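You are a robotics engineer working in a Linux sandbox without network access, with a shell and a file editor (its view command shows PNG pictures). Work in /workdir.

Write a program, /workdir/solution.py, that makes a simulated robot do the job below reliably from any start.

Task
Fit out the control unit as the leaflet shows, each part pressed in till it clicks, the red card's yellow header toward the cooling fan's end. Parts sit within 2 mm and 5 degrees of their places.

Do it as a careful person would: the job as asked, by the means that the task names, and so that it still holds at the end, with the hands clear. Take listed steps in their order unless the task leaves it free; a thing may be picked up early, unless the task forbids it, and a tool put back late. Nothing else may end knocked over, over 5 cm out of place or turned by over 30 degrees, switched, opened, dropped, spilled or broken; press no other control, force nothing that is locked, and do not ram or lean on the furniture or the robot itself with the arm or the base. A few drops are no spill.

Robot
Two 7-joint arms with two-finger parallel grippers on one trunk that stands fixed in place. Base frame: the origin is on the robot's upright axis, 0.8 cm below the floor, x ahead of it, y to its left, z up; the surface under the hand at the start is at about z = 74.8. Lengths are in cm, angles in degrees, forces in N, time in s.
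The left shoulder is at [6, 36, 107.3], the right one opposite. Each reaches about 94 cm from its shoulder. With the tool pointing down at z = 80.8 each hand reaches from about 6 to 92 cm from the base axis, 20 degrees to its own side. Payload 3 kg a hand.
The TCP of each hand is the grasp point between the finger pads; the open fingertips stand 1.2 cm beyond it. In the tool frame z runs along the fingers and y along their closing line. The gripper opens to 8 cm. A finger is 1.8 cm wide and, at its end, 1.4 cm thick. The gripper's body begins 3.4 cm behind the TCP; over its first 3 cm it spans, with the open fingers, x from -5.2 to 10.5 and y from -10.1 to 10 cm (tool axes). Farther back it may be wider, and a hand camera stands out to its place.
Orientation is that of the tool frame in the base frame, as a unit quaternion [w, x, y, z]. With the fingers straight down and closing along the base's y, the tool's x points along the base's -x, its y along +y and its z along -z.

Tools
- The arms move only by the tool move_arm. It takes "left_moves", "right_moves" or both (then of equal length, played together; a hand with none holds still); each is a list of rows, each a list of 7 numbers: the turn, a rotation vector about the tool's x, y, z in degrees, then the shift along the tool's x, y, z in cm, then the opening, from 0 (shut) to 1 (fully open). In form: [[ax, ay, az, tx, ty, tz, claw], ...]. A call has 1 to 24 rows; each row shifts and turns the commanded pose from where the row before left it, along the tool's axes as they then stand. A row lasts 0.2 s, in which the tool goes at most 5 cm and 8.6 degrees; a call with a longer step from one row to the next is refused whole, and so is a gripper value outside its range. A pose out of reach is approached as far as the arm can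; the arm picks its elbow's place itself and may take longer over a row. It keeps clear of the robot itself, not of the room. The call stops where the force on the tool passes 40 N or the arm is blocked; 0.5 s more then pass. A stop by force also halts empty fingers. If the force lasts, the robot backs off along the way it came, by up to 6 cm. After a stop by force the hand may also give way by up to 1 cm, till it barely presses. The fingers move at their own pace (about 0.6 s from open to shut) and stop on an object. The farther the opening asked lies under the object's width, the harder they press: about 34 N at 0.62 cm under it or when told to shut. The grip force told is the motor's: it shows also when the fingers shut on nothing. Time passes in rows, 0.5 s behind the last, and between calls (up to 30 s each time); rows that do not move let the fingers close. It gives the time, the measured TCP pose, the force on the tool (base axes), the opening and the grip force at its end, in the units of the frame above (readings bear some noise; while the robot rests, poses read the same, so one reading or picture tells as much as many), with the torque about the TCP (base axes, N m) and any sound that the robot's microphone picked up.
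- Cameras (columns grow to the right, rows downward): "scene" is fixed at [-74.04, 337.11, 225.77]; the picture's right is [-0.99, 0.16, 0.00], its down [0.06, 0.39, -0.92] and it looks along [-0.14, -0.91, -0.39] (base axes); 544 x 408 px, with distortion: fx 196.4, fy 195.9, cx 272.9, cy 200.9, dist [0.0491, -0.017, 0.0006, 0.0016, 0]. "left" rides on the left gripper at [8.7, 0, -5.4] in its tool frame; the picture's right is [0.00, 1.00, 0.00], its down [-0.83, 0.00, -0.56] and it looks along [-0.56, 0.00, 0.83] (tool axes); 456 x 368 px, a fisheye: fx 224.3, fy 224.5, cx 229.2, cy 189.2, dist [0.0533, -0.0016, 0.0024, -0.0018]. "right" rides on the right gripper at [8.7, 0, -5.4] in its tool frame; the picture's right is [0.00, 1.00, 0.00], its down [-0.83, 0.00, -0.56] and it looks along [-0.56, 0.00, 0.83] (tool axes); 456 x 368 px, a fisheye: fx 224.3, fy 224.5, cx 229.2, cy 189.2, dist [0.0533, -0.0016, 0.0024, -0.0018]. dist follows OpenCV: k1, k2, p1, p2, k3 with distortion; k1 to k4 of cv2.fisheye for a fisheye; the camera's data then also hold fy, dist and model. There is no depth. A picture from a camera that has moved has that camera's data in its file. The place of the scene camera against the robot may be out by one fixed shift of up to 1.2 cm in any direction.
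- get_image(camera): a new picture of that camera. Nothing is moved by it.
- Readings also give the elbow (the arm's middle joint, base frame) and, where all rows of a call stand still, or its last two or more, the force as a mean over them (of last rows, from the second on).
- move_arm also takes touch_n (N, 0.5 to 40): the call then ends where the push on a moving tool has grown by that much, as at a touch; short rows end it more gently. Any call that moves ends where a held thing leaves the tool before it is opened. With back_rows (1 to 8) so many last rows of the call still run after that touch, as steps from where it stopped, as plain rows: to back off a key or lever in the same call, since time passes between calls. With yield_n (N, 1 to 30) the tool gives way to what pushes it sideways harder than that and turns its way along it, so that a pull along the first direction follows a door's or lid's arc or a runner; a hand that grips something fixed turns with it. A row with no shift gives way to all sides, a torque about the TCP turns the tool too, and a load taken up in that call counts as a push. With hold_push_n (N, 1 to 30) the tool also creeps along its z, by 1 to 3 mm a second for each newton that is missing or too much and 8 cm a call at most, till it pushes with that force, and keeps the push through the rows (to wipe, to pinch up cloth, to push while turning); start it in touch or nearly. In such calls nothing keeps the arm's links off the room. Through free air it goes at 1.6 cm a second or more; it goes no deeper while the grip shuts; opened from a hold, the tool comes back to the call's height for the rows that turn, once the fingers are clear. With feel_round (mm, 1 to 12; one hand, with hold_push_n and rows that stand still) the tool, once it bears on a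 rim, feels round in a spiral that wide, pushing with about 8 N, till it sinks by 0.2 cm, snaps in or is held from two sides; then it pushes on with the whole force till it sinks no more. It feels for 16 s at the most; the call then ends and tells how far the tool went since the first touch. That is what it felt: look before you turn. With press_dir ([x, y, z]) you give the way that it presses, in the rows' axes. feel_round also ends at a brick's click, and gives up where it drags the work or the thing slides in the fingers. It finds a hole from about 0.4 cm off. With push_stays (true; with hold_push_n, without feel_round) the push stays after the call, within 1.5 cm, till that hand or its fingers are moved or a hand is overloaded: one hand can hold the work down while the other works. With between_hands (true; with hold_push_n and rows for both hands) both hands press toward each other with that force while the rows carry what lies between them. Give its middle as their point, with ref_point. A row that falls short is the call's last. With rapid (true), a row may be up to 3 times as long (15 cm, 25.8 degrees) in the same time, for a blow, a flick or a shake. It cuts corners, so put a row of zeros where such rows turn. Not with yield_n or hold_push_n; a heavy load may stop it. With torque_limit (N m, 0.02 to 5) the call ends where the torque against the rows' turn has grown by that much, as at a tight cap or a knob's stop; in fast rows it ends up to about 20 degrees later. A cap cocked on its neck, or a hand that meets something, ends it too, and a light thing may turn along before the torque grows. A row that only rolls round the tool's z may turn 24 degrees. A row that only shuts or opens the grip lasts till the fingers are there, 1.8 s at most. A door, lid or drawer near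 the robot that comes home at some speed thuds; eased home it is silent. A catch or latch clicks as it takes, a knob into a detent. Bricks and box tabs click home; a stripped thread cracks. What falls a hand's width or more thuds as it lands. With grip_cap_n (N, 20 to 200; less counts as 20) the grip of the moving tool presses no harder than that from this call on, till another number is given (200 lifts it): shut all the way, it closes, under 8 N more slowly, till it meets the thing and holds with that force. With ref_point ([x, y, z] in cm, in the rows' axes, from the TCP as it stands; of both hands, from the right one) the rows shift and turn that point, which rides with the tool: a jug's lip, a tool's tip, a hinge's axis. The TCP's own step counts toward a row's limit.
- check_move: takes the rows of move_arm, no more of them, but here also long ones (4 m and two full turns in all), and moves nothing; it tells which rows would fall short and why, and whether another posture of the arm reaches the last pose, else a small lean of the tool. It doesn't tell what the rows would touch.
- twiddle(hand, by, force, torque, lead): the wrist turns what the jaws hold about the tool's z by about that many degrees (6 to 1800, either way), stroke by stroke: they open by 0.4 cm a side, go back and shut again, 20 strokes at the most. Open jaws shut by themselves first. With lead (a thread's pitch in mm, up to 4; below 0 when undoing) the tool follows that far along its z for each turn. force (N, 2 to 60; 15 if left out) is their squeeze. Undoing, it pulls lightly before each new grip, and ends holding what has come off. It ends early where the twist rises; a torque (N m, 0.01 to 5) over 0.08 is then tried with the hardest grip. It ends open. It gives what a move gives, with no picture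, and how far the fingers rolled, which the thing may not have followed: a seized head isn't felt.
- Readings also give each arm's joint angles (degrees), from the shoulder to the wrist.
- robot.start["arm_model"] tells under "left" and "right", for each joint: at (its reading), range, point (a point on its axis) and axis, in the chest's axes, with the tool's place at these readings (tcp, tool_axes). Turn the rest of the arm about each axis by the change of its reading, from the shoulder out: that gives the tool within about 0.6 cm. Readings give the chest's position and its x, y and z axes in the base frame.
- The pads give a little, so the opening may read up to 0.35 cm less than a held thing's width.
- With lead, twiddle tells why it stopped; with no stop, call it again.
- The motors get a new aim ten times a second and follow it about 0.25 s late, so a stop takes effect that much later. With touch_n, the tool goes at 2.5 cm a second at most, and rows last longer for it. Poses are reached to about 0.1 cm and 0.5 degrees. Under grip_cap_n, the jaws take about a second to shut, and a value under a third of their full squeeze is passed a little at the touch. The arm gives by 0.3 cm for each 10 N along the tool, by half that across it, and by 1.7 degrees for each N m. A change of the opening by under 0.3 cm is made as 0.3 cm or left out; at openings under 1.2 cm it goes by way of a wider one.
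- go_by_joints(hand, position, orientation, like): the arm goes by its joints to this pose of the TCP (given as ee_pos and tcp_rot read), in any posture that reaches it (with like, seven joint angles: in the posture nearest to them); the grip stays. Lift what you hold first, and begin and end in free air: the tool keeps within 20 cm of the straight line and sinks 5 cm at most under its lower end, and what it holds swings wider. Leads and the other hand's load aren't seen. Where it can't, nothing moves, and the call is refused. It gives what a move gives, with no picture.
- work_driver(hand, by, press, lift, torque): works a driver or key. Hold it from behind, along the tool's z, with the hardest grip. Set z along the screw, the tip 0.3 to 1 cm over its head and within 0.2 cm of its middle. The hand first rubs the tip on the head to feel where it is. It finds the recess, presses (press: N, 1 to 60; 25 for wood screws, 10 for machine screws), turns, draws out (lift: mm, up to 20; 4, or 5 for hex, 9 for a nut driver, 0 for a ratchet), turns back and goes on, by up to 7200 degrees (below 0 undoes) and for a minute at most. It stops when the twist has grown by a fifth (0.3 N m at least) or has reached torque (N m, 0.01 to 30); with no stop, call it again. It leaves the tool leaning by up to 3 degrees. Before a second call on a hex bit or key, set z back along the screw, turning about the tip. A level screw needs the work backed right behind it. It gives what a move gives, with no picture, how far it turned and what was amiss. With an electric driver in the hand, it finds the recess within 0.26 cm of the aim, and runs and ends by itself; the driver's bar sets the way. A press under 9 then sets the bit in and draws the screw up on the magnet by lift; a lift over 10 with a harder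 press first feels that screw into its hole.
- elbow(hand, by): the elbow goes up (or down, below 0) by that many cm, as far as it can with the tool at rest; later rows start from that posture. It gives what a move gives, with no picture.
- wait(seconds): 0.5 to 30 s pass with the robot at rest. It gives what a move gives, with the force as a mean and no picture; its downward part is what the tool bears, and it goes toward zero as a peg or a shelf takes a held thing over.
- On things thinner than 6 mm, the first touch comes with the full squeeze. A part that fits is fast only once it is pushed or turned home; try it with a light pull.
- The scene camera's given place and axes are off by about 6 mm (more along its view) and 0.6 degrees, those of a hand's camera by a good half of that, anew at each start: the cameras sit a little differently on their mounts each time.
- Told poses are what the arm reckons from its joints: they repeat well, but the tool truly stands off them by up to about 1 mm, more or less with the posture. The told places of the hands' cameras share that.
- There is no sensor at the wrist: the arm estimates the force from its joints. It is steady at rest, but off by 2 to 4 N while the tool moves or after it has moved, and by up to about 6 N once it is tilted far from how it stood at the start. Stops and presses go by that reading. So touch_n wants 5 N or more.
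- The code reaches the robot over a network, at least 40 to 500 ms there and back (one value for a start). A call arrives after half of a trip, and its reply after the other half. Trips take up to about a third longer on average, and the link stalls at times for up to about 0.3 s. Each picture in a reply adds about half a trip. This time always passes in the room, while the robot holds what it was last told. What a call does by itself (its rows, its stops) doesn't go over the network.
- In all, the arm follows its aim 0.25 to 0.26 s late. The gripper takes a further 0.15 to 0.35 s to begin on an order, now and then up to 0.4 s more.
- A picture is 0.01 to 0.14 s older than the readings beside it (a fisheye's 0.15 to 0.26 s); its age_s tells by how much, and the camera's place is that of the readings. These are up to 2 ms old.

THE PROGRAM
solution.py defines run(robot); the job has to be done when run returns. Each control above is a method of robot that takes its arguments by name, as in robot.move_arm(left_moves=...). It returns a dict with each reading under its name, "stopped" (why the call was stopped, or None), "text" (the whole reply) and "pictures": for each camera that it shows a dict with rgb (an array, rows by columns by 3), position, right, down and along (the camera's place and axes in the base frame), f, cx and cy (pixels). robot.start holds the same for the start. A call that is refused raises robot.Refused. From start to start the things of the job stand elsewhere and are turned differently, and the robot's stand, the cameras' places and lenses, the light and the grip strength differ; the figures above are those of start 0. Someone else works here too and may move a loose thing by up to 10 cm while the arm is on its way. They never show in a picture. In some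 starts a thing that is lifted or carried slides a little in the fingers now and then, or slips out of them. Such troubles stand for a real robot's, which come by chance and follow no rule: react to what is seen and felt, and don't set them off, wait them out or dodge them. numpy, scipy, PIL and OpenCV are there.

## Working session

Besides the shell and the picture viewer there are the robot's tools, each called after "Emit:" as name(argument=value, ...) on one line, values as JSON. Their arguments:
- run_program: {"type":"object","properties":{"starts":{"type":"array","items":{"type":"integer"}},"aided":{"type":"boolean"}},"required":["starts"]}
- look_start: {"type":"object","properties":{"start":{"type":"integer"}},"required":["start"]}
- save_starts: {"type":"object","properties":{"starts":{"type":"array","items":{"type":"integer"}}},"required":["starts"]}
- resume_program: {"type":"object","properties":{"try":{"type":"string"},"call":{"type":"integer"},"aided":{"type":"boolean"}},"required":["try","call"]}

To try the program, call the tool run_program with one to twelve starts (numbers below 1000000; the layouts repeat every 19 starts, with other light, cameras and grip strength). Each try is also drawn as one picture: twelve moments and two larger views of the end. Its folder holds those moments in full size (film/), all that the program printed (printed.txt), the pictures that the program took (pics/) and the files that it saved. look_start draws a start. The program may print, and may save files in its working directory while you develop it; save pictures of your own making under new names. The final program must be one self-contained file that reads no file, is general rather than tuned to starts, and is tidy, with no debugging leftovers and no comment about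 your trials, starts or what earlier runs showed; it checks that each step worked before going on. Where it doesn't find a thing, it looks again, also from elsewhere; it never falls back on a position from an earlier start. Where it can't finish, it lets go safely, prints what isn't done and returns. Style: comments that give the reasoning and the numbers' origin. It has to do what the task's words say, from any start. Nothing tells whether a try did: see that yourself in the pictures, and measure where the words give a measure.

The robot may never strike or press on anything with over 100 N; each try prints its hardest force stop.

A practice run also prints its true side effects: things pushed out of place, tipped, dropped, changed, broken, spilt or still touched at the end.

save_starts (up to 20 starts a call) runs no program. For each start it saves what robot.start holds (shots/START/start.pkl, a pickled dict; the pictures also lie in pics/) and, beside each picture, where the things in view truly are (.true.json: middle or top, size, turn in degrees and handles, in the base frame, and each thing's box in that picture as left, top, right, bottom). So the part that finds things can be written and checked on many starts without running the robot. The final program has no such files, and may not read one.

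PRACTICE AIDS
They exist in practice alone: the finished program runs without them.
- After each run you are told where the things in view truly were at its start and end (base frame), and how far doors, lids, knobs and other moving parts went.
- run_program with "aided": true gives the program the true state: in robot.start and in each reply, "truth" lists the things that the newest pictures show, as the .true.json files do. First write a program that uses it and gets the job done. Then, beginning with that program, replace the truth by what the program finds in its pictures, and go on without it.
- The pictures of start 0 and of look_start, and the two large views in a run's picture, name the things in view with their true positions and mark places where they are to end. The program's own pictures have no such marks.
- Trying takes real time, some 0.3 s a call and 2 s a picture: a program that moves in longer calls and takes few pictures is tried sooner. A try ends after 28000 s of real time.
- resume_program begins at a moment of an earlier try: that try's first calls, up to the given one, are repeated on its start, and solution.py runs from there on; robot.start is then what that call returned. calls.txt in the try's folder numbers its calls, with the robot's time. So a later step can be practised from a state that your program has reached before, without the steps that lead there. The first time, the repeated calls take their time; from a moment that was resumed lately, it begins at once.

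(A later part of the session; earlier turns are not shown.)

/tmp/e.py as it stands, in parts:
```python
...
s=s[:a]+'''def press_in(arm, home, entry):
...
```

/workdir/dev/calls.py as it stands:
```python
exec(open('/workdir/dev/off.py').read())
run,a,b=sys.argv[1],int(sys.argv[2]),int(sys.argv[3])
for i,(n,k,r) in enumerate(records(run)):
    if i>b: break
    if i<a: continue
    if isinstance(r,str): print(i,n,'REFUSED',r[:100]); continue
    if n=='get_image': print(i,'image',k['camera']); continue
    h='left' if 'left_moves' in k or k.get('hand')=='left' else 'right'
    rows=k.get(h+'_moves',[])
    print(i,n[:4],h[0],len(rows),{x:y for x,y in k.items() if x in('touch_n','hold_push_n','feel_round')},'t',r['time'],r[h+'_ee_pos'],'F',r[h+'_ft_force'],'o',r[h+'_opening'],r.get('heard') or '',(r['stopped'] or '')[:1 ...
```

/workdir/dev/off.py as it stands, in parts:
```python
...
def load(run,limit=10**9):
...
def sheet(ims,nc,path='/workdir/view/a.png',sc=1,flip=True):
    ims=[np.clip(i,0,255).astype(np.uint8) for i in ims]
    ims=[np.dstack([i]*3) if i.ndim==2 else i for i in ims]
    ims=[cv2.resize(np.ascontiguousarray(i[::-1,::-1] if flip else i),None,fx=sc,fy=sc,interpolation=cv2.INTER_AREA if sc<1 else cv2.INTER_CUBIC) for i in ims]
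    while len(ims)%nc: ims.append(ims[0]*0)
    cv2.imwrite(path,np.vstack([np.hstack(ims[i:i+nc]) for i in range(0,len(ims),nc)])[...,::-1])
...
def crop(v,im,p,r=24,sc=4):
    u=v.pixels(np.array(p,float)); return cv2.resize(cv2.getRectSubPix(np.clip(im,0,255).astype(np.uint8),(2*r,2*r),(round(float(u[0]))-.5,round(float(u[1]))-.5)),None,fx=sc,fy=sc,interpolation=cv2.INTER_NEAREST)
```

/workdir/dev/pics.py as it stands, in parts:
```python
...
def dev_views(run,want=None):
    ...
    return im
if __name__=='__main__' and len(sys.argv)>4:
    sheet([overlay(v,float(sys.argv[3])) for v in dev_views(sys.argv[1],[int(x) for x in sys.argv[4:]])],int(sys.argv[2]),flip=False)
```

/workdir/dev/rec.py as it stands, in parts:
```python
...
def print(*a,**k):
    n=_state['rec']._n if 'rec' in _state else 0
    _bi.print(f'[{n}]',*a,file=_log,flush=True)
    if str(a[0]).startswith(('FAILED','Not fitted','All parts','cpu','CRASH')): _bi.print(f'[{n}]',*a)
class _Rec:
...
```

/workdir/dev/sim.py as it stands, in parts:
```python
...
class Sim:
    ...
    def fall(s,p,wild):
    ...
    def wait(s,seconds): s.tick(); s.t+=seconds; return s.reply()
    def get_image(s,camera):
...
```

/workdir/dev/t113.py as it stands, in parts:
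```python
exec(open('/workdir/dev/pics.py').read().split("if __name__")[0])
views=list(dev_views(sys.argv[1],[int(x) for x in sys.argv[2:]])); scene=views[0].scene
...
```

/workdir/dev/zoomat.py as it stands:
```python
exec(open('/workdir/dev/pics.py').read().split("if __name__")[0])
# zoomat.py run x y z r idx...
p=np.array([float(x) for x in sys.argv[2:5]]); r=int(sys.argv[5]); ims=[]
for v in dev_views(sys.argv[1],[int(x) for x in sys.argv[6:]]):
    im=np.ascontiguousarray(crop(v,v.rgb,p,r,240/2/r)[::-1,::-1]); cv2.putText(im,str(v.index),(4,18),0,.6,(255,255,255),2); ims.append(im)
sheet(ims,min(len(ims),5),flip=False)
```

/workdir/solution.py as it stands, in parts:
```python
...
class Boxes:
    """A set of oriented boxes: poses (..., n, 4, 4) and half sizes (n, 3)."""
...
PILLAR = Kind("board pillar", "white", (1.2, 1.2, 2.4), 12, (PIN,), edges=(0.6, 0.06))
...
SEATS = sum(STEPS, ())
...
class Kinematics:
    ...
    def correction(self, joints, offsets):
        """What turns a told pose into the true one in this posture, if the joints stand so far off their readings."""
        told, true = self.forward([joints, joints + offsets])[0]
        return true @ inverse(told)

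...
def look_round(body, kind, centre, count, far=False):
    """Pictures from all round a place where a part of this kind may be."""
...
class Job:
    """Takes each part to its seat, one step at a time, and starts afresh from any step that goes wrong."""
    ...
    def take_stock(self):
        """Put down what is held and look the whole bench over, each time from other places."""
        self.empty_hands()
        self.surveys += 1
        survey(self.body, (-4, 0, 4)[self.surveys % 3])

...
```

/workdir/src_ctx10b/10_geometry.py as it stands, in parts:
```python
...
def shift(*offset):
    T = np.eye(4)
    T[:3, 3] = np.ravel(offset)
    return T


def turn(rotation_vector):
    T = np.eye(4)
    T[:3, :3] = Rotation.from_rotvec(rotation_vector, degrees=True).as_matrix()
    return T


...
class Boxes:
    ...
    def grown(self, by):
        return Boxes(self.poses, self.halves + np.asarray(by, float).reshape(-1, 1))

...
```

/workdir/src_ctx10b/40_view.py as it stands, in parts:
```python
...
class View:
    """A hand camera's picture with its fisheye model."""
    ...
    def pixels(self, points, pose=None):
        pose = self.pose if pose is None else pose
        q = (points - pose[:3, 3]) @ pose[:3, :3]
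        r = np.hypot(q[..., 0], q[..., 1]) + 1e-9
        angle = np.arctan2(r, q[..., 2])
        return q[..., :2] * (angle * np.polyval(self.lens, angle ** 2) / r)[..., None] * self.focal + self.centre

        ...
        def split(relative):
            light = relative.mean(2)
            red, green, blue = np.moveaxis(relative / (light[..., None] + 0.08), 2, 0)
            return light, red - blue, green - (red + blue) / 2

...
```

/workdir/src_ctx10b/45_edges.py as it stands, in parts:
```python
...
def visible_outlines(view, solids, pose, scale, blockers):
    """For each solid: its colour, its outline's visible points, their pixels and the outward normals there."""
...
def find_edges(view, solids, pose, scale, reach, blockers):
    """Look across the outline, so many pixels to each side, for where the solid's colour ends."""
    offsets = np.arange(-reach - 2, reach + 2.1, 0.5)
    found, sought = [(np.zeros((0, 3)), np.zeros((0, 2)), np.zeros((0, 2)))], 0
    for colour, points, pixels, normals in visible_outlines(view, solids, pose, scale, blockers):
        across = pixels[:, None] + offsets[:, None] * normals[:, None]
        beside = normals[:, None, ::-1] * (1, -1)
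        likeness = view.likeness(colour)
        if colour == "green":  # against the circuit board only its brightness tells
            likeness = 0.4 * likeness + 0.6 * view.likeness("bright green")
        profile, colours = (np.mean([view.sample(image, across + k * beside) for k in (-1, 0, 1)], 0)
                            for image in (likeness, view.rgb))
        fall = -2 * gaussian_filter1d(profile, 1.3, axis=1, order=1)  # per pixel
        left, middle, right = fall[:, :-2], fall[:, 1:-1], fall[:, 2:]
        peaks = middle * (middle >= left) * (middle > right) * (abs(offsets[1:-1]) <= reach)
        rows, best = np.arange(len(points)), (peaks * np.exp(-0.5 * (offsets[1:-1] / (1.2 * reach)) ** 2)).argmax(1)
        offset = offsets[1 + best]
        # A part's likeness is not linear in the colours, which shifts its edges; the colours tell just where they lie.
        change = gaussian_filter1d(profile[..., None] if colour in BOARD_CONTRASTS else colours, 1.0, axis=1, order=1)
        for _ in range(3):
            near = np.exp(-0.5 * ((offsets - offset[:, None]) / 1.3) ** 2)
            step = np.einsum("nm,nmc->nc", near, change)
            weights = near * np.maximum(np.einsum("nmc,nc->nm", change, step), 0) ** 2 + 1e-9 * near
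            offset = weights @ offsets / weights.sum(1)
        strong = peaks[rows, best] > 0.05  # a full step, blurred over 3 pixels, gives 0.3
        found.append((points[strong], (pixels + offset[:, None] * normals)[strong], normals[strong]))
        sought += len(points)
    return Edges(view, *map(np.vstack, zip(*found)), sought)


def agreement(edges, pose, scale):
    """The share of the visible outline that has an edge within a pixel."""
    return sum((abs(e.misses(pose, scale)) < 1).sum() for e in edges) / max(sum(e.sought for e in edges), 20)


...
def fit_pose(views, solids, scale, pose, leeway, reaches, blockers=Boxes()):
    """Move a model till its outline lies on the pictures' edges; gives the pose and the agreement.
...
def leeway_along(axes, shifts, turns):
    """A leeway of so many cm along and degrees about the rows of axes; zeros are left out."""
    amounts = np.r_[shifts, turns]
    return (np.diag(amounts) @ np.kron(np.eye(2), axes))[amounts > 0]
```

View /workdir/view/a.png

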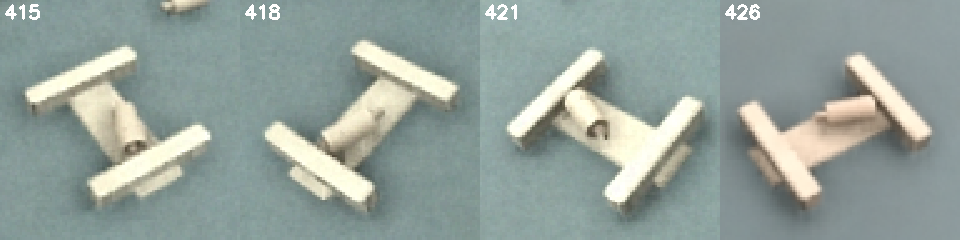

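```bash
cd /workdir && cp -r src src_ctx11 && cat dev/rec.py dev/off.py && ls dev | tr '\n' ' ' && cat src/30_arm.py
```

```text
# DEV: record all calls
import pickle as _pk, time as _tm, builtins as _bi, traceback as _tb
_log=open('log.txt','w'); _state={'shown':0}
def print(*a,**k):
    n=_state['rec']._n if 'rec' in _state else 0
    _bi.print(f'[{n}]',*a,file=_log,flush=True)
    if str(a[0]).startswith(('FAILED','Not fitted','All parts','cpu','CRASH')): _bi.print(f'[{n}]',*a)
class _Rec:
    def __init__(s,r):
        s._r=r; s.start=r.start; s.Refused=r.Refused; s._k=0; s._f=open('rec.pkl','wb'); s._n=0; _state['rec']=s; s._put(('start',{},r.start))
    def _put(s,x):
        if s._f.tell()>35e6: s._f.close(); s._k+=1; s._f=open(f'rec{s._k}.pkl','wb')
        _pk.dump(x,s._f); s._f.flush()
    def __getattr__(s,n):
        def f(**k):
            s._n+=1
            try: out=getattr(s._r,n)(**k)
            except s._r.Refused as e:
                s._put((n,k,str(e))); print('REFUSED',n,str(e)[:200]); raise
            keep=out
            if n=='get_image' and 'job' in _state:
                j=_state['job']; sc=j.scene; a=[a for a in j.body.arms if a.side==k['camera']][0]
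                pics={c:dict(p,rgb=cv2.imencode('.png',np.asarray(p['rgb'],np.uint8))[1].tobytes()) for c,p in out['pictures'].items()}
                keep=dict(out,pictures=pics,dev=dict(mount=np.array(a.mount),offsets=np.array(a.offsets),palette=a.palette,board=sc.board,scale=sc.scale,fitted=[SEATS.index(x) for x in sc.fitted],
                    load=a.load and (KINDS.index(a.load.kind),a.load.pose),things=[(t.kind and KINDS.index(t.kind),t.pose,t.boxes.halves) for t in sc.things],
                    outline=sc.outline,clutter=(sc.clutter.poses,sc.clutter.halves),rest=(sc.rest.poses,sc.rest.halves)))
            s._put((n,k,keep))
            if out.get('heard') and out['heard']!='snap': print('HEARD',out['heard'])
            if out.get('stopped') and not k.get('touch_n') and not k.get('hold_push_n'): print('STOP',out['stopped'][:90])
            return out
        return f
_init=Job.__init__
def _hook(self,robot):
    _init(self,robot); _state['job']=self
Job.__init__=_hook
_run=run
def run(robot):
    t=_tm.process_time()
    try: _run(_Rec(robot))
    except Exception: print('CRASH',_tb.format_exc()[-900:])
    print('cpu',round(_tm.process_time()-t),'time',_state['job'].body.link.reply['time'])
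"""offline helpers: load src modules, replay recorded pictures as Views"""
import glob, pickle, sys, time, json, os
for _f in sorted(glob.glob('/workdir/src/*.py')): exec(compile(open(_f).read(),_f,'exec'))
np.set_printoptions(precision=2,suppress=True,linewidth=170)
def records(run):
    for k in ['']+list(range(1,99)):
        if not os.path.exists(f'/workdir/runs/{run}/rec{k}.pkl'): return
        f=open(f'/workdir/runs/{run}/rec{k}.pkl','rb')
        while True:
            try: x=pickle.load(f)
            except (EOFError,pickle.UnpicklingError): break
            yield x
_View_init=View.__init__
def _vi(self,picture,arm):
    if isinstance(picture['rgb'],bytes): picture=dict(picture,rgb=cv2.imdecode(np.frombuffer(picture['rgb'],np.uint8),1))
    _View_init(self,picture,arm)
View.__init__=_vi
class FakeRobot:
    class Refused(Exception): pass
    def __init__(s,start): s.start=start
def load(run,limit=10**9):
    rs=records(run); start=next(rs)[2]; link=Link(FakeRobot(start)); arms={h:Arm(link,h) for h in('left','right')}; views=[]; truth={}
    for i,(n,k,r) in enumerate(rs):
        if isinstance(r,str): continue
        for t in r.get('truth',[]): truth[(t['name'],tuple(t['centre']))]=t
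        if n=='get_image':
            v=View(r['pictures'][k['camera']],arms[k['camera']]); v.index=i+1; views.append(v)
            if len(views)>=limit: break
        elif n!='check_move': link.reply=r
    return link,arms,views,list(truth.values())
def sheet(ims,nc,path='/workdir/view/a.png',sc=1,flip=True):
    ims=[np.clip(i,0,255).astype(np.uint8) for i in ims]
    ims=[np.dstack([i]*3) if i.ndim==2 else i for i in ims]
    ims=[cv2.resize(np.ascontiguousarray(i[::-1,::-1] if flip else i),None,fx=sc,fy=sc,interpolation=cv2.INTER_AREA if sc<1 else cv2.INTER_CUBIC) for i in ims]
    while len(ims)%nc: ims.append(ims[0]*0)
    cv2.imwrite(path,np.vstack([np.hstack(ims[i:i+nc]) for i in range(0,len(ims),nc)])[...,::-1])
def masks(v):
    out=v.rgb*0+110
    for c,col in(('white',(255,255,255)),('black',(0,0,0)),('warm',(255,120,0)),('blue',(0,0,255)),('green',(0,200,0))): out[v.likeness(c)>.5]=col
    return out
def crop(v,im,p,r=24,sc=4):
    u=v.pixels(np.array(p,float)); return cv2.resize(cv2.getRectSubPix(np.clip(im,0,255).astype(np.uint8),(2*r,2*r),(round(float(u[0]))-.5,round(float(u[1]))-.5)),None,fx=sc,fy=sc,interpolation=cv2.INTER_NEAREST)
ba0.pkl ba0.py ba1.py base.py build.sh cal.py calls.py drop.py drop2.py drops.py e1.py e10.py e100.py e101.py e11.py e12.py e13.py e2.py e3.py e90.py e91.py e92.py e93.py e94.py e95.py e96.py e97.py e98.py e99.py ed.py edge.py faces.pkl flip.py ins.py kin.py layouts.pkl lg.sh lint.py mont.py mot.py off.py pics.py raw.sh rec.py show.py sim.py simmap.py simpics.py simtouch.py simwhy.py state.py surveys sv.py t.py t100.py t101.py t102.py t110.py t111.py t112.py t113.py t20.py t21.py t22.py t23.py t24.py t25.py t26.py t27.py t30.py t31.py t32.py t33.py t34.py t35.py t36.py t37.py t38.py t39.py t40.py t41.py t42.py t43.py t44.py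 t45.py t46.py t47.py t48.py t49.py t50.py t51.py t52.py t53.py t54.py t55.py t56.py t57.py t58.py t59.py t60.py t61.py t62.py t63.py t64.py t65.py t66.py t67.py t68.py t69.py t70.py t71.py t80.py t81.py t82.py t83.py t84.py t85.py t86.py t87.py t88.py t89.py t90.py t91.py t92.py t93.py t94.py t95.py t96.py t97.py t98.py t99.py zoomat.py zoomkind.py zoomload.py # ------------------------------------------------------------------ the arms

FINGERTIP = 1.2    # beyond the TCP
PAD = 0.9          # half a finger's width
CAMERA = frame(Y, (-0.5627, 0, 0.8266), (8.7, 0, -5.4))  # in the tool frame, as the robot's data sheet gives it
TOOL_DOWN = frame(-X, -Z)
# Where an idle hand waits: high up, off to its own side, and so far out that the upper arm does not lean back.
PARKED = (54, 58, 104)
# Elbow up and wrist unbent: the middle of the arms' room to move.
RELAXED = np.array([0, 0, 0, 120, 0, 60, -45.0])


def hand_boxes(opening):
    """The hand in its tool frame: the data sheet's extents, split up as the other hand's camera shows them."""
    half = opening / 2
    fingers = [(-w, w, side * (half + inner), side * (half + outer), z0, z1) for side in (-1, 1)
               for w, inner, outer, z0, z1 in ((PAD, 0, 1.4, -0.5, FINGERTIP), (1.0, 0.7, 2.0, -1.4, -0.5),
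                                               (1.1, 1.1, 2.7, -3.4, -1.4))]
    return Boxes.spanning(fingers + [
        (-2.3, 2.3, -10.1, 10.1, -5.5, -3.4), (-3.2, 3.2, -10.1, 10.1, -11, -5.5),  # body
        (-5.3, -2.5, -2.2, 2.2, -9, -4.2), (3.0, 11.0, -1.6, 1.6, -9.5, -4.6),      # box on its back, camera
        (-5.5, 5.5, -5.5, 5.5, -28, -11)])                                          # wrist


def padded_hand(opening):
    """The hand with a margin: small at the fingers, which have to come close to things."""
    return hand_boxes(opening).grown([0.04] * 6 + [0.35] * 5)


class Kinematics:
    """One arm's forward and inverse kinematics, for stacks of postures."""

    def __init__(self, start, side):
        model = start["arm_model"][side]
        chest = frame(start["chest axes"][0], start["chest axes"][2], start["chest position"])
        self.zero = np.array(model["at"], float)
        self.low, self.high = np.array(model["range"], float).T
        self.points = place(chest, model["point"])
        self.axes = unit(model["axis"]) @ chest[:3, :3].T
        self.tool = chest @ frame(model["tool_axes"][0], model["tool_axes"][2], model["tcp"])
        self.cross = np.array([np.cross(np.eye(3), axis) for axis in self.axes])
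        self.inward = -1 if side == "left" else 1  # the way that the first joint turns toward the other arm
        self.missed = []  # poses that the arm lately failed to get to; they count as strained

    def forward(self, joints):
        """Tool poses, and a point on and the direction of each joint's axis."""
        angles = np.radians(np.atleast_2d(joints) - self.zero)[..., None, None]
        T = np.tile(np.eye(4), (len(angles), 1, 1))
        points, axes = [], []
        for j, K in enumerate(self.cross):
            points.append(T[:, :3, :3] @ self.points[j] + T[:, :3, 3])
            axes.append(T[:, :3, :3] @ self.axes[j])
            T[:, :3, :3] = T[:, :3, :3] @ (np.eye(3) + np.sin(angles[:, j]) * K + (1 - np.cos(angles[:, j])) * K @ K)
            T[:, :3, 3] = points[-1] - T[:, :3, :3] @ self.points[j]
        return T @ self.tool, np.stack(points, 1), np.stack(axes, 1)

    def correction(self, joints, offsets):
        """What turns a told pose into the true one in this posture, if the joints stand so far off their readings."""
        told, true = self.forward([joints, joints + offsets])[0]
        return true @ inverse(told)

    def follow(self, poses, joints, relax=False, rounds=30):
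        """Damped least squares from these postures to the poses; gives postures and whether they get there."""
        joints = np.array(np.broadcast_to(joints, (len(poses), 7)), float)
        lever = 30.0  # cm that weigh as much as a radian
        for i in range(rounds):
            T, points, axes = self.forward(joints)
            error = np.hstack([(poses[:, :3, 3] - T[:, :3, 3]) / lever,
                               Rotation.from_matrix(poses[:, :3, :3] @ T[:, :3, :3].transpose(0, 2, 1)).as_rotvec()])
            J = np.concatenate([np.cross(axes, T[:, None, :3, 3] - points) / lever, axes], 2)
            drift = np.zeros_like(joints)
            if relax and i < rounds - 12:
                drift = np.radians(0.15 * (RELAXED - joints) * [1, 1, 1, 1, 1, 1, 0]
                                   + 0.6 * (np.clip(joints, self.low + 25, self.high - 25) - joints))
            missing = error - np.einsum("nji,nj->ni", J, drift)
            damped = J.transpose(0, 2, 1) @ J + 1e-3 * np.eye(6)
            step = drift + (J @ np.linalg.solve(damped, missing[..., None]))[..., 0]
            step /= np.maximum(1, 2 * abs(step).max(1, keepdims=True))
            joints = np.clip(joints + np.degrees(step), self.low + 2, self.high - 2)
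        return joints, np.linalg.norm(error, axis=1) * lever < 0.05

    def strain(self, joints):
        """A cost for a joint near its stop, an elbow stretched or swung far out, or a reach under the other arm."""
        room = np.minimum(joints - self.low, self.high - joints)
        return (np.maximum(1 - room / 20, 0).sum(-1) * 2 + np.maximum(1 - (joints[..., 3] - 35) / 25, 0) * 2
                + np.maximum(abs(joints[..., 2]) - 40, 0) / 20 + np.maximum(-joints[..., 1], 0) / 15
                + np.maximum(self.inward * joints[..., 0] - 55, 0) / 5)

    def solve(self, poses, room=6):
        """For each pose the easiest posture with so much room at each joint, and its strain (infinite if none)."""
        seeds = RELAXED + np.outer((-110, 0, 110), np.eye(7)[6])
        joints, reached = self.follow(np.repeat(poses, 3, 0), np.tile(seeds, (len(poses), 1)), True, 45)
        # The elbow is straight at about 27 degrees.
        reached &= (joints[:, 3] > 32 + room) & (np.minimum(joints - self.low, self.high - joints).min(1) > room)
        strain = np.where(reached, self.strain(joints), np.inf).reshape(-1, 3)
        for missed in self.missed:  # within some 10 cm or 40 degrees
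            strain += 20 * np.maximum(1 - np.linalg.norm((poses - missed) * (1, 1, 1, 0.1), axis=(1, 2)), 0)[:, None]
        return joints.reshape(-1, 3, 7)[np.arange(len(poses)), strain.argmin(1)], strain.min(1)


class Arm:
    """One arm with its gripper and camera. All calls to the robot go through here."""

    def __init__(self, link, side):
        self.link, self.side = link, side
        self.sign = 1 if side == "left" else -1
        self.kinematics = Kinematics(link.robot.start, side)
        self.shoulder = self.kinematics.points[0]
        self.claw = 1.0
        self.mount = np.zeros(6)       # the camera's true place against its told one
        self.offsets = np.zeros(7)     # the joints' true angles against their told ones
        self.correction = np.eye(4)    # what these offsets come to in the present posture
        self.told_mount = inverse(self.pose) @ told_pose(link.robot.start["pictures"][side])
        self.palette = None
        self.load = None               # the Thing in the fingers, its pose in the tool frame

    def reading(self, name):
        return self.link.reply[f"{self.side}_{name}"]

    @property
    def pose(self):
        w, x, y, z = self.reading("tcp_rot")
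        T = shift(self.reading("ee_pos"))
        T[:3, :3] = Rotation.from_quat([x, y, z, w]).as_matrix()
        return self.correction @ T

    @property
    def joints(self):
        return np.array(self.reading("joint angles"), float)

    @property
    def opening(self):
        return self.reading("opening")

    def boxes(self):
        """The hand with what it holds, in the tool frame."""
        hand = padded_hand(max(self.opening, 8 * self.claw))
        return hand + self.load.boxes.at(self.load.pose) if self.load else hand

    def rows(self, start, goal, step=4.8, count=1):
        """Rows for a straight move; a row may go 5 cm and 8.6 degrees."""
        way = difference(start, goal)
        count = int(max(count, np.ceil(np.linalg.norm(way[:3]) / step), np.ceil(np.linalg.norm(way[3:]) / 8.3)))
        return [[float(v) for v in (*way[3:] / count, *way[:3] @ turn(way[3:] * i / count)[:3, :3] / count, self.claw)]
                for i in range(count)]

    def check_load(self):
        if self.load and "left the tool" in (self.link.reply["stopped"] or ""):
            self.link.call("wait", seconds=1.0)  # for the fingers to shut, and the part to come to rest
        if self.load and self.opening < 0.3:
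            lost, self.load = self.load, None
            self.stay()  # a slip between two calls stops the next one, which had better not be a real move
            raise Slip(lost.kind, place(self.pose, lost.pose[:3, 3]))

    def arrive(self, goal):
        """Take in the readings after a move; tells whether the tool got to its goal."""
        there = not self.link.reply["stopped"] and (distance(goal, self.pose) < (0.5, 2.5)).all()
        self.correction = self.kinematics.correction(self.joints, self.offsets)
        self.check_load()
        return there

    def trace(self, poses, step=4.8, **options):
        """Move in straight lines through these poses; tells whether the tool got to the last."""
        rows = [row for a, b in zip([self.pose, *poses], poses) for row in self.rows(a, b, step)]
        for i in range(0, len(rows), 24):
            if self.link.call("move_arm", **{self.side + "_moves": rows[i:i + 24]}, **options)["stopped"]:
                break
        return self.arrive(poses[-1])

    def move(self, goal, step=4.8, **options):
        return self.trace([goal], step, **options)

    def stay(self, rows=1, **options):
        """Rows that stand still: for the fingers to move or the tool to press."""
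        self.link.call("move_arm", **{self.side + "_moves": [[0.0] * 6 + [self.claw]] * rows}, **options)
        self.check_load()

    def grip(self, opening):
        claw = float(np.clip(opening / 8, 0, 1))
        if claw != self.claw:
            self.claw = claw
            self.stay()

    def swing(self, goal, joints):
        """Go by the joints to this pose and posture; tells whether the tool got there."""
        told = inverse(self.correction) @ goal
        x, y, z, w = Rotation.from_matrix(told[:3, :3]).as_quat().tolist()
        try:
            self.link.call("go_by_joints", hand=self.side, position=told[:3, 3].tolist(), orientation=[w, x, y, z],
                           like=joints.tolist())
        except Trouble:
            return False
        return self.arrive(goal)

    def look(self):
        self.link.call("wait", seconds=0.7)  # the arm settles, and a picture is up to 0.26 s old
        self.check_load()
        return View(self.link.robot.get_image(camera=self.side)["pictures"][self.side], self)


class Link:
    """Keeps the robot's latest readings and counts the clicks it has heard."""

    def __init__(self, robot):
        self.robot, self.reply, self.clicks = robot, robot.start, 0

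    def call(self, control, **arguments):
        try:
            self.reply = getattr(self.robot, control)(**arguments)
        except self.robot.Refused as refusal:
            raise Trouble(f"{control} was refused ({refusal})") from refusal
        sound = str(self.reply.get("heard") or "")
        self.clicks += "snap" in sound or "click" in sound
        return self.reply


def move_together(goals):
    """Move both arms at once in straight lines; goals maps each arm to its pose."""
    count = max(len(arm.rows(arm.pose, goal)) for arm, goal in goals.items())
    rows = {arm.side + "_moves": arm.rows(arm.pose, goal, count=count) for arm, goal in goals.items()}
    link = next(iter(goals)).link
    for i in range(0, count, 24):
        if link.call("move_arm", **{name: r[i:i + 24] for name, r in rows.items()})["stopped"]:
            break
    return all([arm.arrive(goal) for arm, goal in goals.items()])


def tool_for_camera(eye, tilt, heading):
    """The tool pose that puts the camera at the eye, looking so far off the vertical toward this heading."""
    return shift(eye) @ turn(Z * heading) @ turn(-Y * tilt) @ frame(Y, -Z) @ inverse(CAMERA)
```

```bash
cd /workdir && cat src/70_travel.py && python3 dev/calls.py 039_start231 406 416
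```

```text
# ------------------------------------------------------- moving about the bench

# The fitted unit is 6.3 cm high at the most. Anything may have been moved since it was last seen, so hands
# and loads travel higher than that. They go lower only straight down, right after a look, feeling for a touch.
CEILING = 7.5
REACH = 74  # from a shoulder in the ground plan, for a hand that points down just over the ceiling
ROOM = 2.0  # the arm lags behind its aim and cuts corners, so it needs this much round it on its way


class Body:
    """Both arms, moved about the scene without touching it or each other."""

    def __init__(self, robot, scene):
        self.link, self.scene = Link(robot), scene
        self.arms = Arm(self.link, "left"), Arm(self.link, "right")

    def other(self, arm):
        return self.arms[arm is self.arms[0]]

    def clearance(self, boxes, poses, obstacles):
        """The room that these boxes have at each of the poses; just over the ceiling it is ROOM."""
        boxes = boxes.at(poses)
        return np.minimum(boxes.gap(obstacles), boxes.lowest() - self.scene.height - CEILING + ROOM)

    def hover(self, boxes, poses):
        """The poses raised straight up till the boxes are over the ceiling."""
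        poses = np.array(poses)
        poses[..., 2, 3] += np.maximum(self.scene.height + CEILING + 0.3 - boxes.at(poses).lowest(), 0)
        return poses

    def stand_off(self, boxes, tool):
        """From where the hand goes down to this pose: over the ceiling, in its pads' plane, to pass a tilted part."""
        up = Z - tool[2, 1] * tool[:3, 1]
        return shift(up / up[2] * (self.hover(boxes, raised(tool, 3)) - tool)[2, 3]) @ tool

    def rise(self, arm):
        goal = self.hover(arm.boxes(), arm.pose)
        for _ in range(3):  # the first move after a press falls short by as much as the arm gave under it
            if goal[2, 3] < arm.pose[2, 3] + 0.8 or arm.move(goal, step=2.5):
                return
        raise Trouble(f"the {arm.side} hand was stopped on its way up")

    def tracks(self, arm, goal):
        """Ground plans for the way to a goal: with a load over the open bench, then straight, then by mid range."""
        start, end = arm.pose[:2, 3], goal[:2, 3]
        if arm.load:
            places = np.vstack([end, start, WAYPOINTS[np.linalg.norm(WAYPOINTS - arm.shoulder[:2], axis=1) < REACH]])
            following, path = self.scene.safest_ways(places)[1], [1]
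            while path[-1]:
                path.append(max(following[path[-1]], 0))
            yield places[path]
        yield np.array([start, end])
        yield np.array([start, arm.shoulder[:2] + 0.7 * REACH * unit((start + end) / 2 - arm.shoulder[:2]), end])

    def way(self, arm, track, goal, joints):
        """Poses along a track that turn as the joints would turn the tool, and whether the arm reaches them all.

        Turning the short way round could run the wrist into its stop.
        """
        def postures(count):
            return np.linspace(arm.joints, joints, count)

        rough = arm.kinematics.forward(postures(13))[0]
        angle = 12 * max(distance(a, b)[1] for a, b in zip(rough, rough[1:]))
        run = np.r_[0, np.cumsum(np.linalg.norm(np.diff(track, axis=0), axis=1))]
        count = 2 + int(max(angle / 8, np.hypot(run[-1], goal[2, 3] - arm.pose[2, 3]) / (3 if arm.load else 4.6)))
        poses = arm.kinematics.forward(postures(count))[0]
        poses[:, :2, 3] = np.transpose([np.interp(np.linspace(0, run[-1], count), run, line) for line in track.T])
        poses[:, 2, 3] = np.linspace(arm.pose[2, 3], goal[2, 3], count)
        poses[0], poses[-1] = arm.pose, goal
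        return poses, arm.kinematics.follow(poses, postures(count))[1].all()

    def travel(self, arm, goal, meeting=False, opening=None):
        """Go to a pose in free air, as low as is safe. Unless they are to meet, the other hand makes room."""
        (joints,), (strain,) = arm.kinematics.solve(goal[None], room=1)
        if np.isinf(strain):
            raise Trouble(f"the {arm.side} hand cannot reach there")
        self.rise(arm)
        for track in self.tracks(arm, goal):
            poses, reached = self.way(arm, track, goal, joints)
            if reached:
                break
        other = self.other(arm)
        if not meeting and min(arm.sign * (track[1:, 1] - other.pose[1, 3])) < 38:
            self.park(other)
        if opening and not arm.load:
            arm.claw = min(opening / 8, 1.0)
        obstacles = self.scene.obstacles() + other.boxes().grown(1.0).at(other.pose)
        boxes = arm.boxes()
        room = min(ROOM, self.clearance(boxes, np.array([arm.pose, goal]), obstacles).min()) - 0.3
        for level in self.scene.height + np.array([0, 12, 15, 19, 25, 32]):
            poses[:, 2, 3] = np.maximum(poses[:, 2, 3], level)
            if self.clearance(boxes, poses, obstacles).min() >= room:
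                break
        else:
            raise Trouble(f"the {arm.side} hand finds no free way")
        if not arm.trace([*poses, goal]) and self.link.reply["stopped"]:
            raise Trouble(f"the {arm.side} hand was stopped on its way")
        # The arm picks its elbow's place itself; now and then that has to be put right, in which it may sink by 5 cm.
        cramped = arm.kinematics.strain(arm.joints) > strain + (4 if arm.load else 1.5)
        if cramped or (distance(arm.pose, goal) > (0.4, 2)).any():
            print("   swing", arm.side, bool(arm.load), reached, np.round(arm.joints), np.round(joints), np.round(distance(arm.pose, goal), 1))  # DEV
            arm.move(raised(arm.pose, 5))
            arm.swing(raised(goal, 5), joints)
            arm.move(goal)
        if (distance(arm.pose, goal) > (0.6, 3)).any():
            arm.kinematics.missed.append(goal)
            raise Trouble(f"the {arm.side} hand fell short")

    def carry_flat(self, arm, spot, flat):
        """Bring the load low over a spot, or near it, with the tool leaning as in a pose in which the load lies flat.

        A part that slips while it travels aslant lands on an edge and tumbles far, so it is tipped only on the spot.
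        """
        tipped = shift(0, 0, self.scene.height) @ shift(-spot[:3, 3]) @ spot @ turn_between(flat[2, :3], spot[2, :3])
        ways = list(itertools.product((0, 6, 12), (0, 45, -45)))
        homeward = unit(arm.shoulder[:2] - spot[:2, 3])
        goals = self.hover(arm.boxes(), [shift(*spot[:2, 3] + short * homeward, 0) @ turn(Z * yaw) @ tipped
                                         for short, yaw in ways])
        costs = self.effort(arm, goals, arm.boxes()) + [short / 3 for short, _ in ways]
        if costs.min() < 12:
            self.travel(arm, goals[costs.argmin()])
        else: print("   not flat", arm.side, np.round(spot[:3, 3]), np.round(costs))  # DEV

    def park(self, arm):
        goal = shift(np.multiply(PARKED, (1, arm.sign, 1))) @ TOOL_DOWN
        if distance(arm.pose, goal)[0] > 1:
            self.travel(arm, goal, meeting=True)

    def effort(self, arm, poses, boxes=padded_hand(8)):
        """What it takes to go to each pose: infinite where there is no room or it is out of reach."""
        cost = np.full(len(poses), np.inf)
        free = self.clearance(boxes, poses, self.scene.obstacles()) >= ROOM
        if free.any():
            joints, strain = arm.kinematics.solve(poses[free])
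            cost[free] = strain + abs(joints - arm.joints).max(1) / 60
        return cost


406 move l 4 {} t 1047.4 [41.63, 11.88, 82.28] F [-1.2, -0.4, -1.6] o 1.15  
407 wait r 0 {} t 1049.0 [53.89, -57.89, 103.96] F [1.2, -0.8, 0.1] o 3.66  
408 image left
409 move l 14 {} t 1055.0 [57.21, -15.29, 82.17] F [-2.1, 0.1, 0.3] o 0.0  stopped in row 12 (left hand): the held thing left the tool; the commanded pose is now the measured one
410 wait r 0 {} t 1056.9 [53.9, -57.9, 103.97] F [1.3, 0.1, 0.6] o 3.66  
411 move l 1 {} t 1058.0 [57.2, -15.29, 82.17] F [-1.9, 0.2, -0.4] o 0.0  
412 move l 19 {} t 1063.4 [53.9, 57.98, 104.05] F [-0.3, -1.5, 0.8] o 0.0  
413 move r 11 {} t 1067.8 [53.6, -23.62, 90.42] F [0.5, -0.4, 0.2] o 7.99  
414 wait r 0 {} t 1069.4 [53.6, -23.62, 90.42] F [0.6, -0.3, 0.1] o 7.99  
415 image right
416 move r 11 {} t 1074.4 [68.12, -16.17, 93.16] F [0.4, 1.8, 0.6] o 7.99  
```

```bash
cd /workdir && cat > dev/resume.py <<'EOF'
# DEV: restores the program's state from an earlier try (RUN, IDX) for resume_program
import os as _os
def _records(run):
    for k in ['']+list(range(1,99)):
        if not _os.path.exists(f'/workdir/runs/{run}/rec{k}.pkl'): return
        f=open(f'/workdir/runs/{run}/rec{k}.pkl','rb')
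        while True:
            try: x=_pk.load(f)
            except (EOFError,_pk.UnpicklingError): break
            yield x
def restored(robot):
    job=Job(robot); last={}
    for i,(n,k,r) in enumerate(_records(RUN)):
        if i>IDX: break
        if n=='get_image' and not isinstance(r,str): last[k['camera']]=d=r['dev']
    for a in job.body.arms:
        e=last[a.side]; a.mount,a.offsets,a.palette=e['mount'],e['offsets'],e['palette']; a.claw=a.opening/8
        a.correction=a.kinematics.correction(a.joints,a.offsets)
    sc=job.scene; sc.board,sc.scale,sc.fitted,sc.calibrated=d['board'],d['scale'],[SEATS[j] for j in d['fitted']],True
    sc.outline=d['outline']; sc.clutter=Boxes(*d['clutter']); sc.rest=Boxes(*d['rest'])
    return job
class _Start:
    """robot.start of a resumed try may lack the pictures and the arm model"""
    def __init__(s,r):
        first=next(_records(RUN))[2]; s._r=r; s.Refused=r.Refused
        now=r.wait(seconds=0.5); pics={}
        for c in('left','right'): pics[c]=r.get_image(camera=c)['pictures'][c]
        s.start=dict(first,**now); s.start['pictures']=pics; s.start['arm_model']=first['arm_model']
    def __getattr__(s,n): return getattr(s._r,n)
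def run(robot):
    try: experiment(restored(_Rec(_Start(robot))))
    except Exception: print('CRASH',_tb.format_exc()[-900:])
    raise SystemError('experiment')
EOF
cat > dev/e110.py <<'EOF'
RUN,IDX='039_start231',411
def experiment(job):
    job.take_stock()
    sc=job.scene
    look_round(job.body,PILLAR,sc.rest.poses[0][:3,3],6)
EOF
cat > dev/res.sh <<'EOF'
#!/bin/bash
cd /workdir; cat src/*.py dev/rec.py dev/resume.py $1 > solution.py; python3 -c "import ast;ast.parse(open('/workdir/solution.py').read())"; wc -l solution.py
EOF
chmod +x dev/res.sh; dev/res.sh dev/e110.py
```

```text
2465 solution.py
```

Emit:
resume_program(try="039_start231", call=411, aided=true)

```text
start 231: the program crashed; ended at 1137 s after 42 calls; force stops 0; side effects: none; picture: runs/040_start231/film.png
truly, at the start (base frame, cm): control chassis middle [61.8, 11.8, 75.2], turned -88.0 degrees; plug-in relay middle [64.8, 42.8, 74.2], turned 145.0 degrees; plug-in relay middle [50.3, 43.7, 74.2], turned 62.0 degrees; plug-in relay middle [45.2, 29.4, 74.2], turned -127.0 degrees; cartridge fuse middle [68.9, 32.4, 73.7], turned -76.0 degrees; cartridge fuse middle [63.6, 52.7, 73.7], turned 91.0 degrees; cartridge fuse middle [57.9, 32.8, 73.7], turned -169.0 degrees; three-way terminal block middle [46.1, 35.4, 73.9], turned -27.0 degrees; five-way terminal block middle [74.3, 32.6, 73.9], turned 58.0 degrees; two-way terminal block middle [41.6, 6.6, 73.9], turned -69.0 degrees; four-way terminal block middle [71.2, 56.6, 73.9], turned -22.0 degrees; encoder module middle [74.5, -13.3, 73.9], turned -67.0 degrees; cooling fan middle [88.2, -17.1, 73.9], turned -130.0 degrees; board pillar middle [43.0, 11.1, 73.8], turned -28.0 degrees; board pillar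 middle [66.1, -10.4, 73.8], turned 175.0 degrees; board pillar middle [76.5, -1.9, 73.8], turned 128.0 degrees
truly, at the end (base frame, cm): control chassis middle [61.8, 11.8, 75.2], turned -88.0 degrees; plug-in relay middle [67.6, 24.0, 76.7], turned 92.0 degrees; plug-in relay middle [67.7, 19.5, 76.8], turned 92.0 degrees; plug-in relay middle [67.8, 15.0, 76.8], turned -88.0 degrees; cartridge fuse middle [61.4, 24.3, 76.2], turned 92.0 degrees; cartridge fuse middle [61.5, 20.8, 76.2], turned 91.0 degrees; cartridge fuse middle [61.6, 17.3, 76.2], turned 92.0 degrees; three-way terminal block middle [46.1, 35.4, 73.9], turned -27.0 degrees; five-way terminal block middle [74.3, 32.6, 73.9], turned 58.0 degrees; two-way terminal block middle [41.6, 6.6, 73.9], turned -69.0 degrees; four-way terminal block middle [71.2, 56.6, 73.9], turned -22.0 degrees; encoder module middle [68.0, 10.1, 77.0], turned -88.0 degrees; cooling fan middle [68.1, 2.1, 77.5], turned -178.0 degrees; board pillar middle [58.1, -17.0, 74.1], turned 163.0 degrees; board pillar middle [66.1, -10.4, 73.8], turned 175.0 degrees; board pillar middle [76.5, -1.9, 73.8], turned 128.0 degrees
Traceback (most recent call last):
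  File "solution.py", line 2460, in run
    raise SystemError('experiment')
SystemError: experiment
```

```bash
cd /workdir && cat runs/040_start231/log.txt; python3 dev/calls.py 040_start231 1 45 | grep image | tr '\n' ' '; python3 dev/zoomat.py 040_start231 57.9 -16.6 74.1 60 $(python3 dev/calls.py 040_start231 1 45 | grep image | tail -6 | cut -d' ' -f1)
```

```text
[21]    spot 1.43 0.9944290279270948
[21]    rest [ 57.8 -16.4] 0.6 0.83 1.08
4 image left 6 image right 9 image left 11 image right 14 image left 16 image right 19 image left 21 image right 24 image right 27 image right 30 image right 33 image right 36 image right 39 image right 
```

View /workdir/view/a.png

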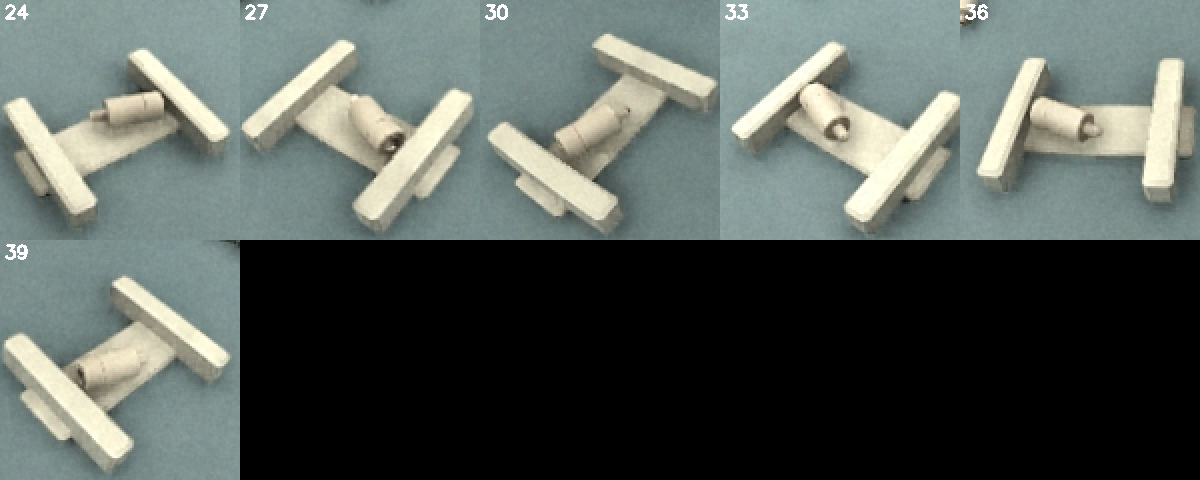

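```bash
cd /workdir && cat > dev/t114.py <<'EOF'
exec(open('/workdir/dev/pics.py').read().split("if __name__")[0])
import inspect
src=open('/workdir/src/45_edges.py').read()
src=src.replace("        left, middle, right = fall[","        fall = abs(fall) if colour == 'shaded' else fall\n        left, middle, right = fall[")
exec(src)
_w=View.work_out
View.work_out=lambda s,c: _w(s,'pale')*GAIN if c=='shaded' else _w(s,c)
GAIN=float(os.environ.get('GAIN',1)); COL=os.environ.get('COL','shaded')
views=list(dev_views(sys.argv[1],[int(x) for x in sys.argv[2:]])); scene=views[0].scene
strip=scene.rest.poses[0]; s=scene.scale
solids=[replace(x,colour=COL) for x in PILLAR.solids]
blk=scene.rest.grown(-0.2)
t=time.time()
poses=[strip@shift(s*np.array([x,y,0.75]))@turn(Z*yaw)@turn(-Y*90) for x,y,yaw in itertools.product(np.arange(-1.8,1.9,.45),np.arange(-1.2,1.3,.4),range(0,180,20))]
sc=np.array([agreement([find_edges(v,solids[:1],p,s,2,blk) for v in views],p,s) for p in poses]); print(time.time()-t)
best=None
for i in np.argsort(-sc)[:10]:
    out=[]
    for p in (poses[i],poses[i]@turn(X*180)):
        q,a=fit_pose(views,solids,s,p,leeway_along(p[:3,:3],(.4,.4,.1),(0,0,12)),(4,3,2),blk); out.append((round(a,2),np.round(q[:3,3],1).tolist(),round(np.degrees(np.arctan2(q[1,2],q[0,2])))))
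        if best is None or a>best[0]: best=a,q
    print(round(sc[i],2),out)
ims=[]
for v in views:
    im=crop(v,v.rgb,best[1][:3,3],40,3); u=np.round(v.pixels(best[1][:3,3]))
    for _,_,px,_ in visible_outlines(v,solids,best[1],s,blk):
        for p in px: cv2.circle(im,tuple(np.round((p-u+40+.5)*3).astype(int).tolist()),1,(255,0,0),-1)
    ims.append(im)
sheet(ims,len(ims))
EOF
python3 dev/t114.py 040_start231 24 27 30 33 36; COL=pale python3 dev/t114.py 040_start231 24 27 30 33 36; GAIN=2 python3 dev/t114.py 040_start231 24 27 30 33 36
```

```text
4.293699026107788
0.39 [(np.float64(0.65), [58.0, -17.3, 74.2], -108), (np.float64(0.48), [57.8, -17.8, 74.1], 82)]
0.39 [(np.float64(0.71), [58.0, -17.3, 74.2], 73), (np.float64(0.65), [58.0, -17.3, 74.2], -108)]
0.35 [(np.float64(0.27), [57.8, -15.0, 74.0], -89), (np.float64(0.33), [57.8, -15.1, 74.0], 91)]
0.35 [(np.float64(0.29), [59.0, -17.8, 73.9], 77), (np.float64(0.35), [59.0, -17.9, 73.9], -106)]
0.35 [(np.float64(0.64), [58.0, -17.3, 74.2], -107), (np.float64(0.48), [57.9, -17.3, 74.2], 77)]
0.35 [(np.float64(0.71), [58.0, -17.3, 74.2], 73), (np.float64(0.67), [58.0, -17.3, 74.2], -107)]
0.34 [(np.float64(0.46), [58.1, -17.4, 74.1], -100), (np.float64(0.7), [58.0, -17.3, 74.2], 74)]
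0.33 [(np.float64(0.34), [58.2, -17.5, 74.1], 53), (np.float64(0.42), [58.2, -17.5, 74.1], -127)]
0.33 [(np.float64(0.4), [58.1, -17.5, 74.3], -91), (np.float64(0.36), [58.2, -17.6, 74.1], 85)]
0.32 [(np.float64(0.44), [57.9, -16.9, 74.1], -90), (np.float64(0.32), [58.0, -16.7, 74.2], 88)]
4.576522588729858
0.27 [(np.float64(0.38), [58.0, -17.3, 74.3], -102), (np.float64(0.44), [58.0, -17.3, 74.3], 78)]
0.24 [(np.float64(0.47), [58.0, -17.3, 74.3], 78), (np.float64(0.41), [58.0, -17.3, 74.2], -104)]
0.24 [(np.float64(0.2), [57.8, -15.1, 74.0], -88), (np.float64(0.25), [57.8, -15.1, 74.0], 91)]
0.24 [(np.float64(0.35), [58.0, -16.6, 74.3], -87), (np.float64(0.31), [58.0, -16.3, 74.2], 92)]
0.23 [(np.float64(0.28), [58.3, -17.4, 74.2], 53), (np.float64(0.26), [58.2, -17.5, 74.1], -124)]
0.23 [(np.float64(0.38), [58.0, -16.8, 74.3], -90), (np.float64(0.29), [58.0, -16.7, 74.3], 90)]
0.23 [(np.float64(0.23), [57.8, -15.7, 74.0], -87), (np.float64(0.21), [57.8, -15.6, 74.0], 92)]
0.22 [(np.float64(0.18), [57.8, -14.4, 74.0], -88), (np.float64(0.33), [57.8, -14.5, 74.1], 99)]
0.22 [(np.float64(0.31), [58.0, -16.0, 74.2], -85), (np.float64(0.28), [58.0, -16.2, 74.2], 92)]
0.21 [(np.float64(0.26), [58.3, -17.6, 74.1], 43), (np.float64(0.24), [58.2, -17.6, 74.0], -138)]
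4.728557348251343
0.45 [(np.float64(0.6), [58.0, -17.4, 74.2], -107), (np.float64(0.5), [57.8, -17.8, 74.2], 81)]
0.42 [(np.float64(0.52), [58.1, -17.4, 74.1], -96), (np.float64(0.69), [58.0, -17.3, 74.2], 75)]
0.42 [(np.float64(0.49), [58.0, -16.9, 74.1], -93), (np.float64(0.34), [58.1, -16.8, 74.3], 84)]
0.42 [(np.float64(0.73), [58.0, -17.3, 74.2], 73), (np.float64(0.68), [58.0, -17.3, 74.2], -108)]
0.41 [(np.float64(0.43), [58.1, -17.5, 74.2], -91), (np.float64(0.45), [58.2, -17.6, 74.0], 88)]
0.39 [(np.float64(0.4), [58.2, -17.6, 74.0], 53), (np.float64(0.42), [58.2, -17.5, 74.0], -126)]
0.39 [(np.float64(0.37), [57.9, -17.7, 74.1], -70), (np.float64(0.4), [58.0, -17.8, 73.9], 115)]
0.39 [(np.float64(0.33), [58.2, -16.8, 74.2], 71), (np.float64(0.46), [58.2, -16.9, 74.2], -107)]
0.39 [(np.float64(0.56), [57.9, -17.3, 74.2], -99), (np.float64(0.5), [57.9, -17.3, 74.1], 81)]
0.39 [(np.float64(0.73), [58.0, -17.3, 74.2], 73), (np.float64(0.7), [58.0, -17.3, 74.2], -107)]
```

View /workdir/view/a.png

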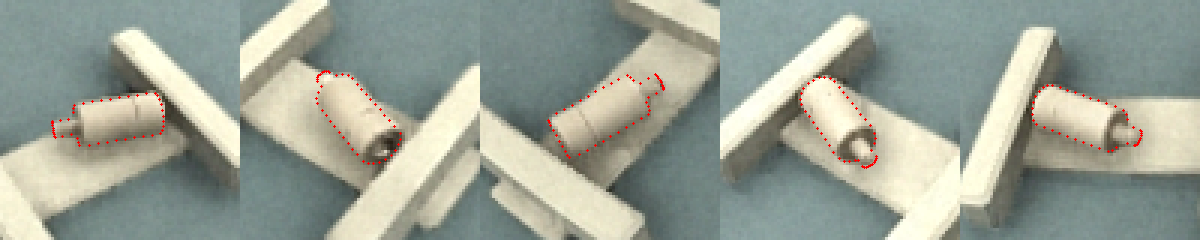

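```bash
cd /workdir && cat > dev/t115.py <<'EOF'
import glob,re,collections,numpy as np
res=collections.defaultdict(list)
for f in sorted(glob.glob('runs/0[23]*_start*/log.txt')):
    if int(f.split('/')[1][:3])<26: continue
    last=None
    for line in open(f):
        m=re.match(r'\[(\d+)\]\s+examine (.*?) \[.*\] ([\d.]+) ([\d.]+)',line)
        if m: last=(m[2],float(m[4]),f.split('/')[1],int(m[1]),float(m[3])); continue
        m=re.match(r'\[(\d+)\]\s+pick \w+ ([\d.]+)',line)
        if m and last: res[last[0]].append((last[1],float(m[2]),*last[2:])); last=None
for k,v in res.items():
    v.sort(); print(k,len(v),'median',np.median([x[0] for x in v]),v[:6 if 'pillar' in k else 2])
EOF
python3 dev/t115.py; grep -E "examine board" runs/039_start231/log.txt | awk '{print $1,$(NF-1),$NF}' | tr '\n' ';'
```

```text
orange relay 182 median 0.99 [(0.81, 1.0, '026_start162', 66, 0.39), (0.81, 1.0, '029_start192', 140, 0.4)]
blue relay 83 median 0.98 [(0.83, 0.8, '033_start205', 111, 0.55), (0.84, 1.0, '027_start173', 148, 0.6)]
encoder module 86 median 0.9 [(0.57, 0.99, '030_start204', 265, 1.7), (0.69, 0.84, '030_start201', 303, 0.79)]
cooling fan 85 median 1.0 [(0.91, 1.0, '033_start206', 460, 0.78), (0.93, 0.91, '033_start205', 492, 1.74)]
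yellow fuse 92 median 0.99 [(0.85, 0.92, '034_start211', 285, 0.82), (0.85, 1.0, '036_start226', 342, 0.46)]
red fuse 77 median 0.99 [(0.9, 1.0, '030_start175', 405, 0.65), (0.91, 1.0, '026_start164', 278, 0.4)]
blue fuse 79 median 0.97 [(0.91, 0.94, '026_start162', 438, 0.34), (0.92, 0.87, '036_start226', 417, 0.35)]
board pillar 343 median 0.76 [(0.21, 0.84, '027_start173', 931, 1.88), (0.26, 0.14, '039_start231', 625, 0.9), (0.26, 0.54, '027_start168', 1262, 0.84), (0.27, 0.28, '039_start231', 592, 0.9), (0.3, 0.0, '030_start204', 561, 0.59), (0.37, 0.4, '027_start173', 1470, 0.21)]
logic card 71 median 0.97 [(0.86, 0.88, '034_start221', 525, 0.51), (0.89, 0.91, '027_start169', 898, 0.93)]
3-way terminal block 78 median 0.95 [(0.82, 1.0, '026_start163', 575, 0.43), (0.82, 1.0, '034_start220', 601, 0.39)]
5-way terminal block 83 median 0.96 [(0.78, 0.98, '027_start169', 959, 0.25), (0.81, 0.98, '036_start226', 673, 0.26)]
2-way terminal block 83 median 0.95 [(0.87, 0.88, '026_start75', 685, 0.41), (0.89, 1.0, '026_start163', 676, 0.35)]
4-way terminal block 76 median 0.96 [(0.82, 0.94, '029_start192', 661, 0.4), (0.83, 1.0, '034_start217', 732, 0.44)]
[396] 0.74 0.84;[399] 0.89 0.77;[471] 0.4 0.76;[474] 0.51 0.76;[509] 0.4 0.86;[512] 0.6 0.83;[546] 0.47 0.77;[550] 0.67 0.75;[583] 0.9 0.2;[589] 0.9 0.33;[592] 0.9 0.27;[622] 0.9 0.24;[625] 0.9 0.26;[654] 0.88 0.21;[660] 0.88 0.36;[666] 0.88 0.45;[727] 0.24 0.24;[730] 0.24 0.34;[754] 0.24 0.37;[757] 0.24 0.43;[781] 0.24 0.44;[784] 0.24 0.45;
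```

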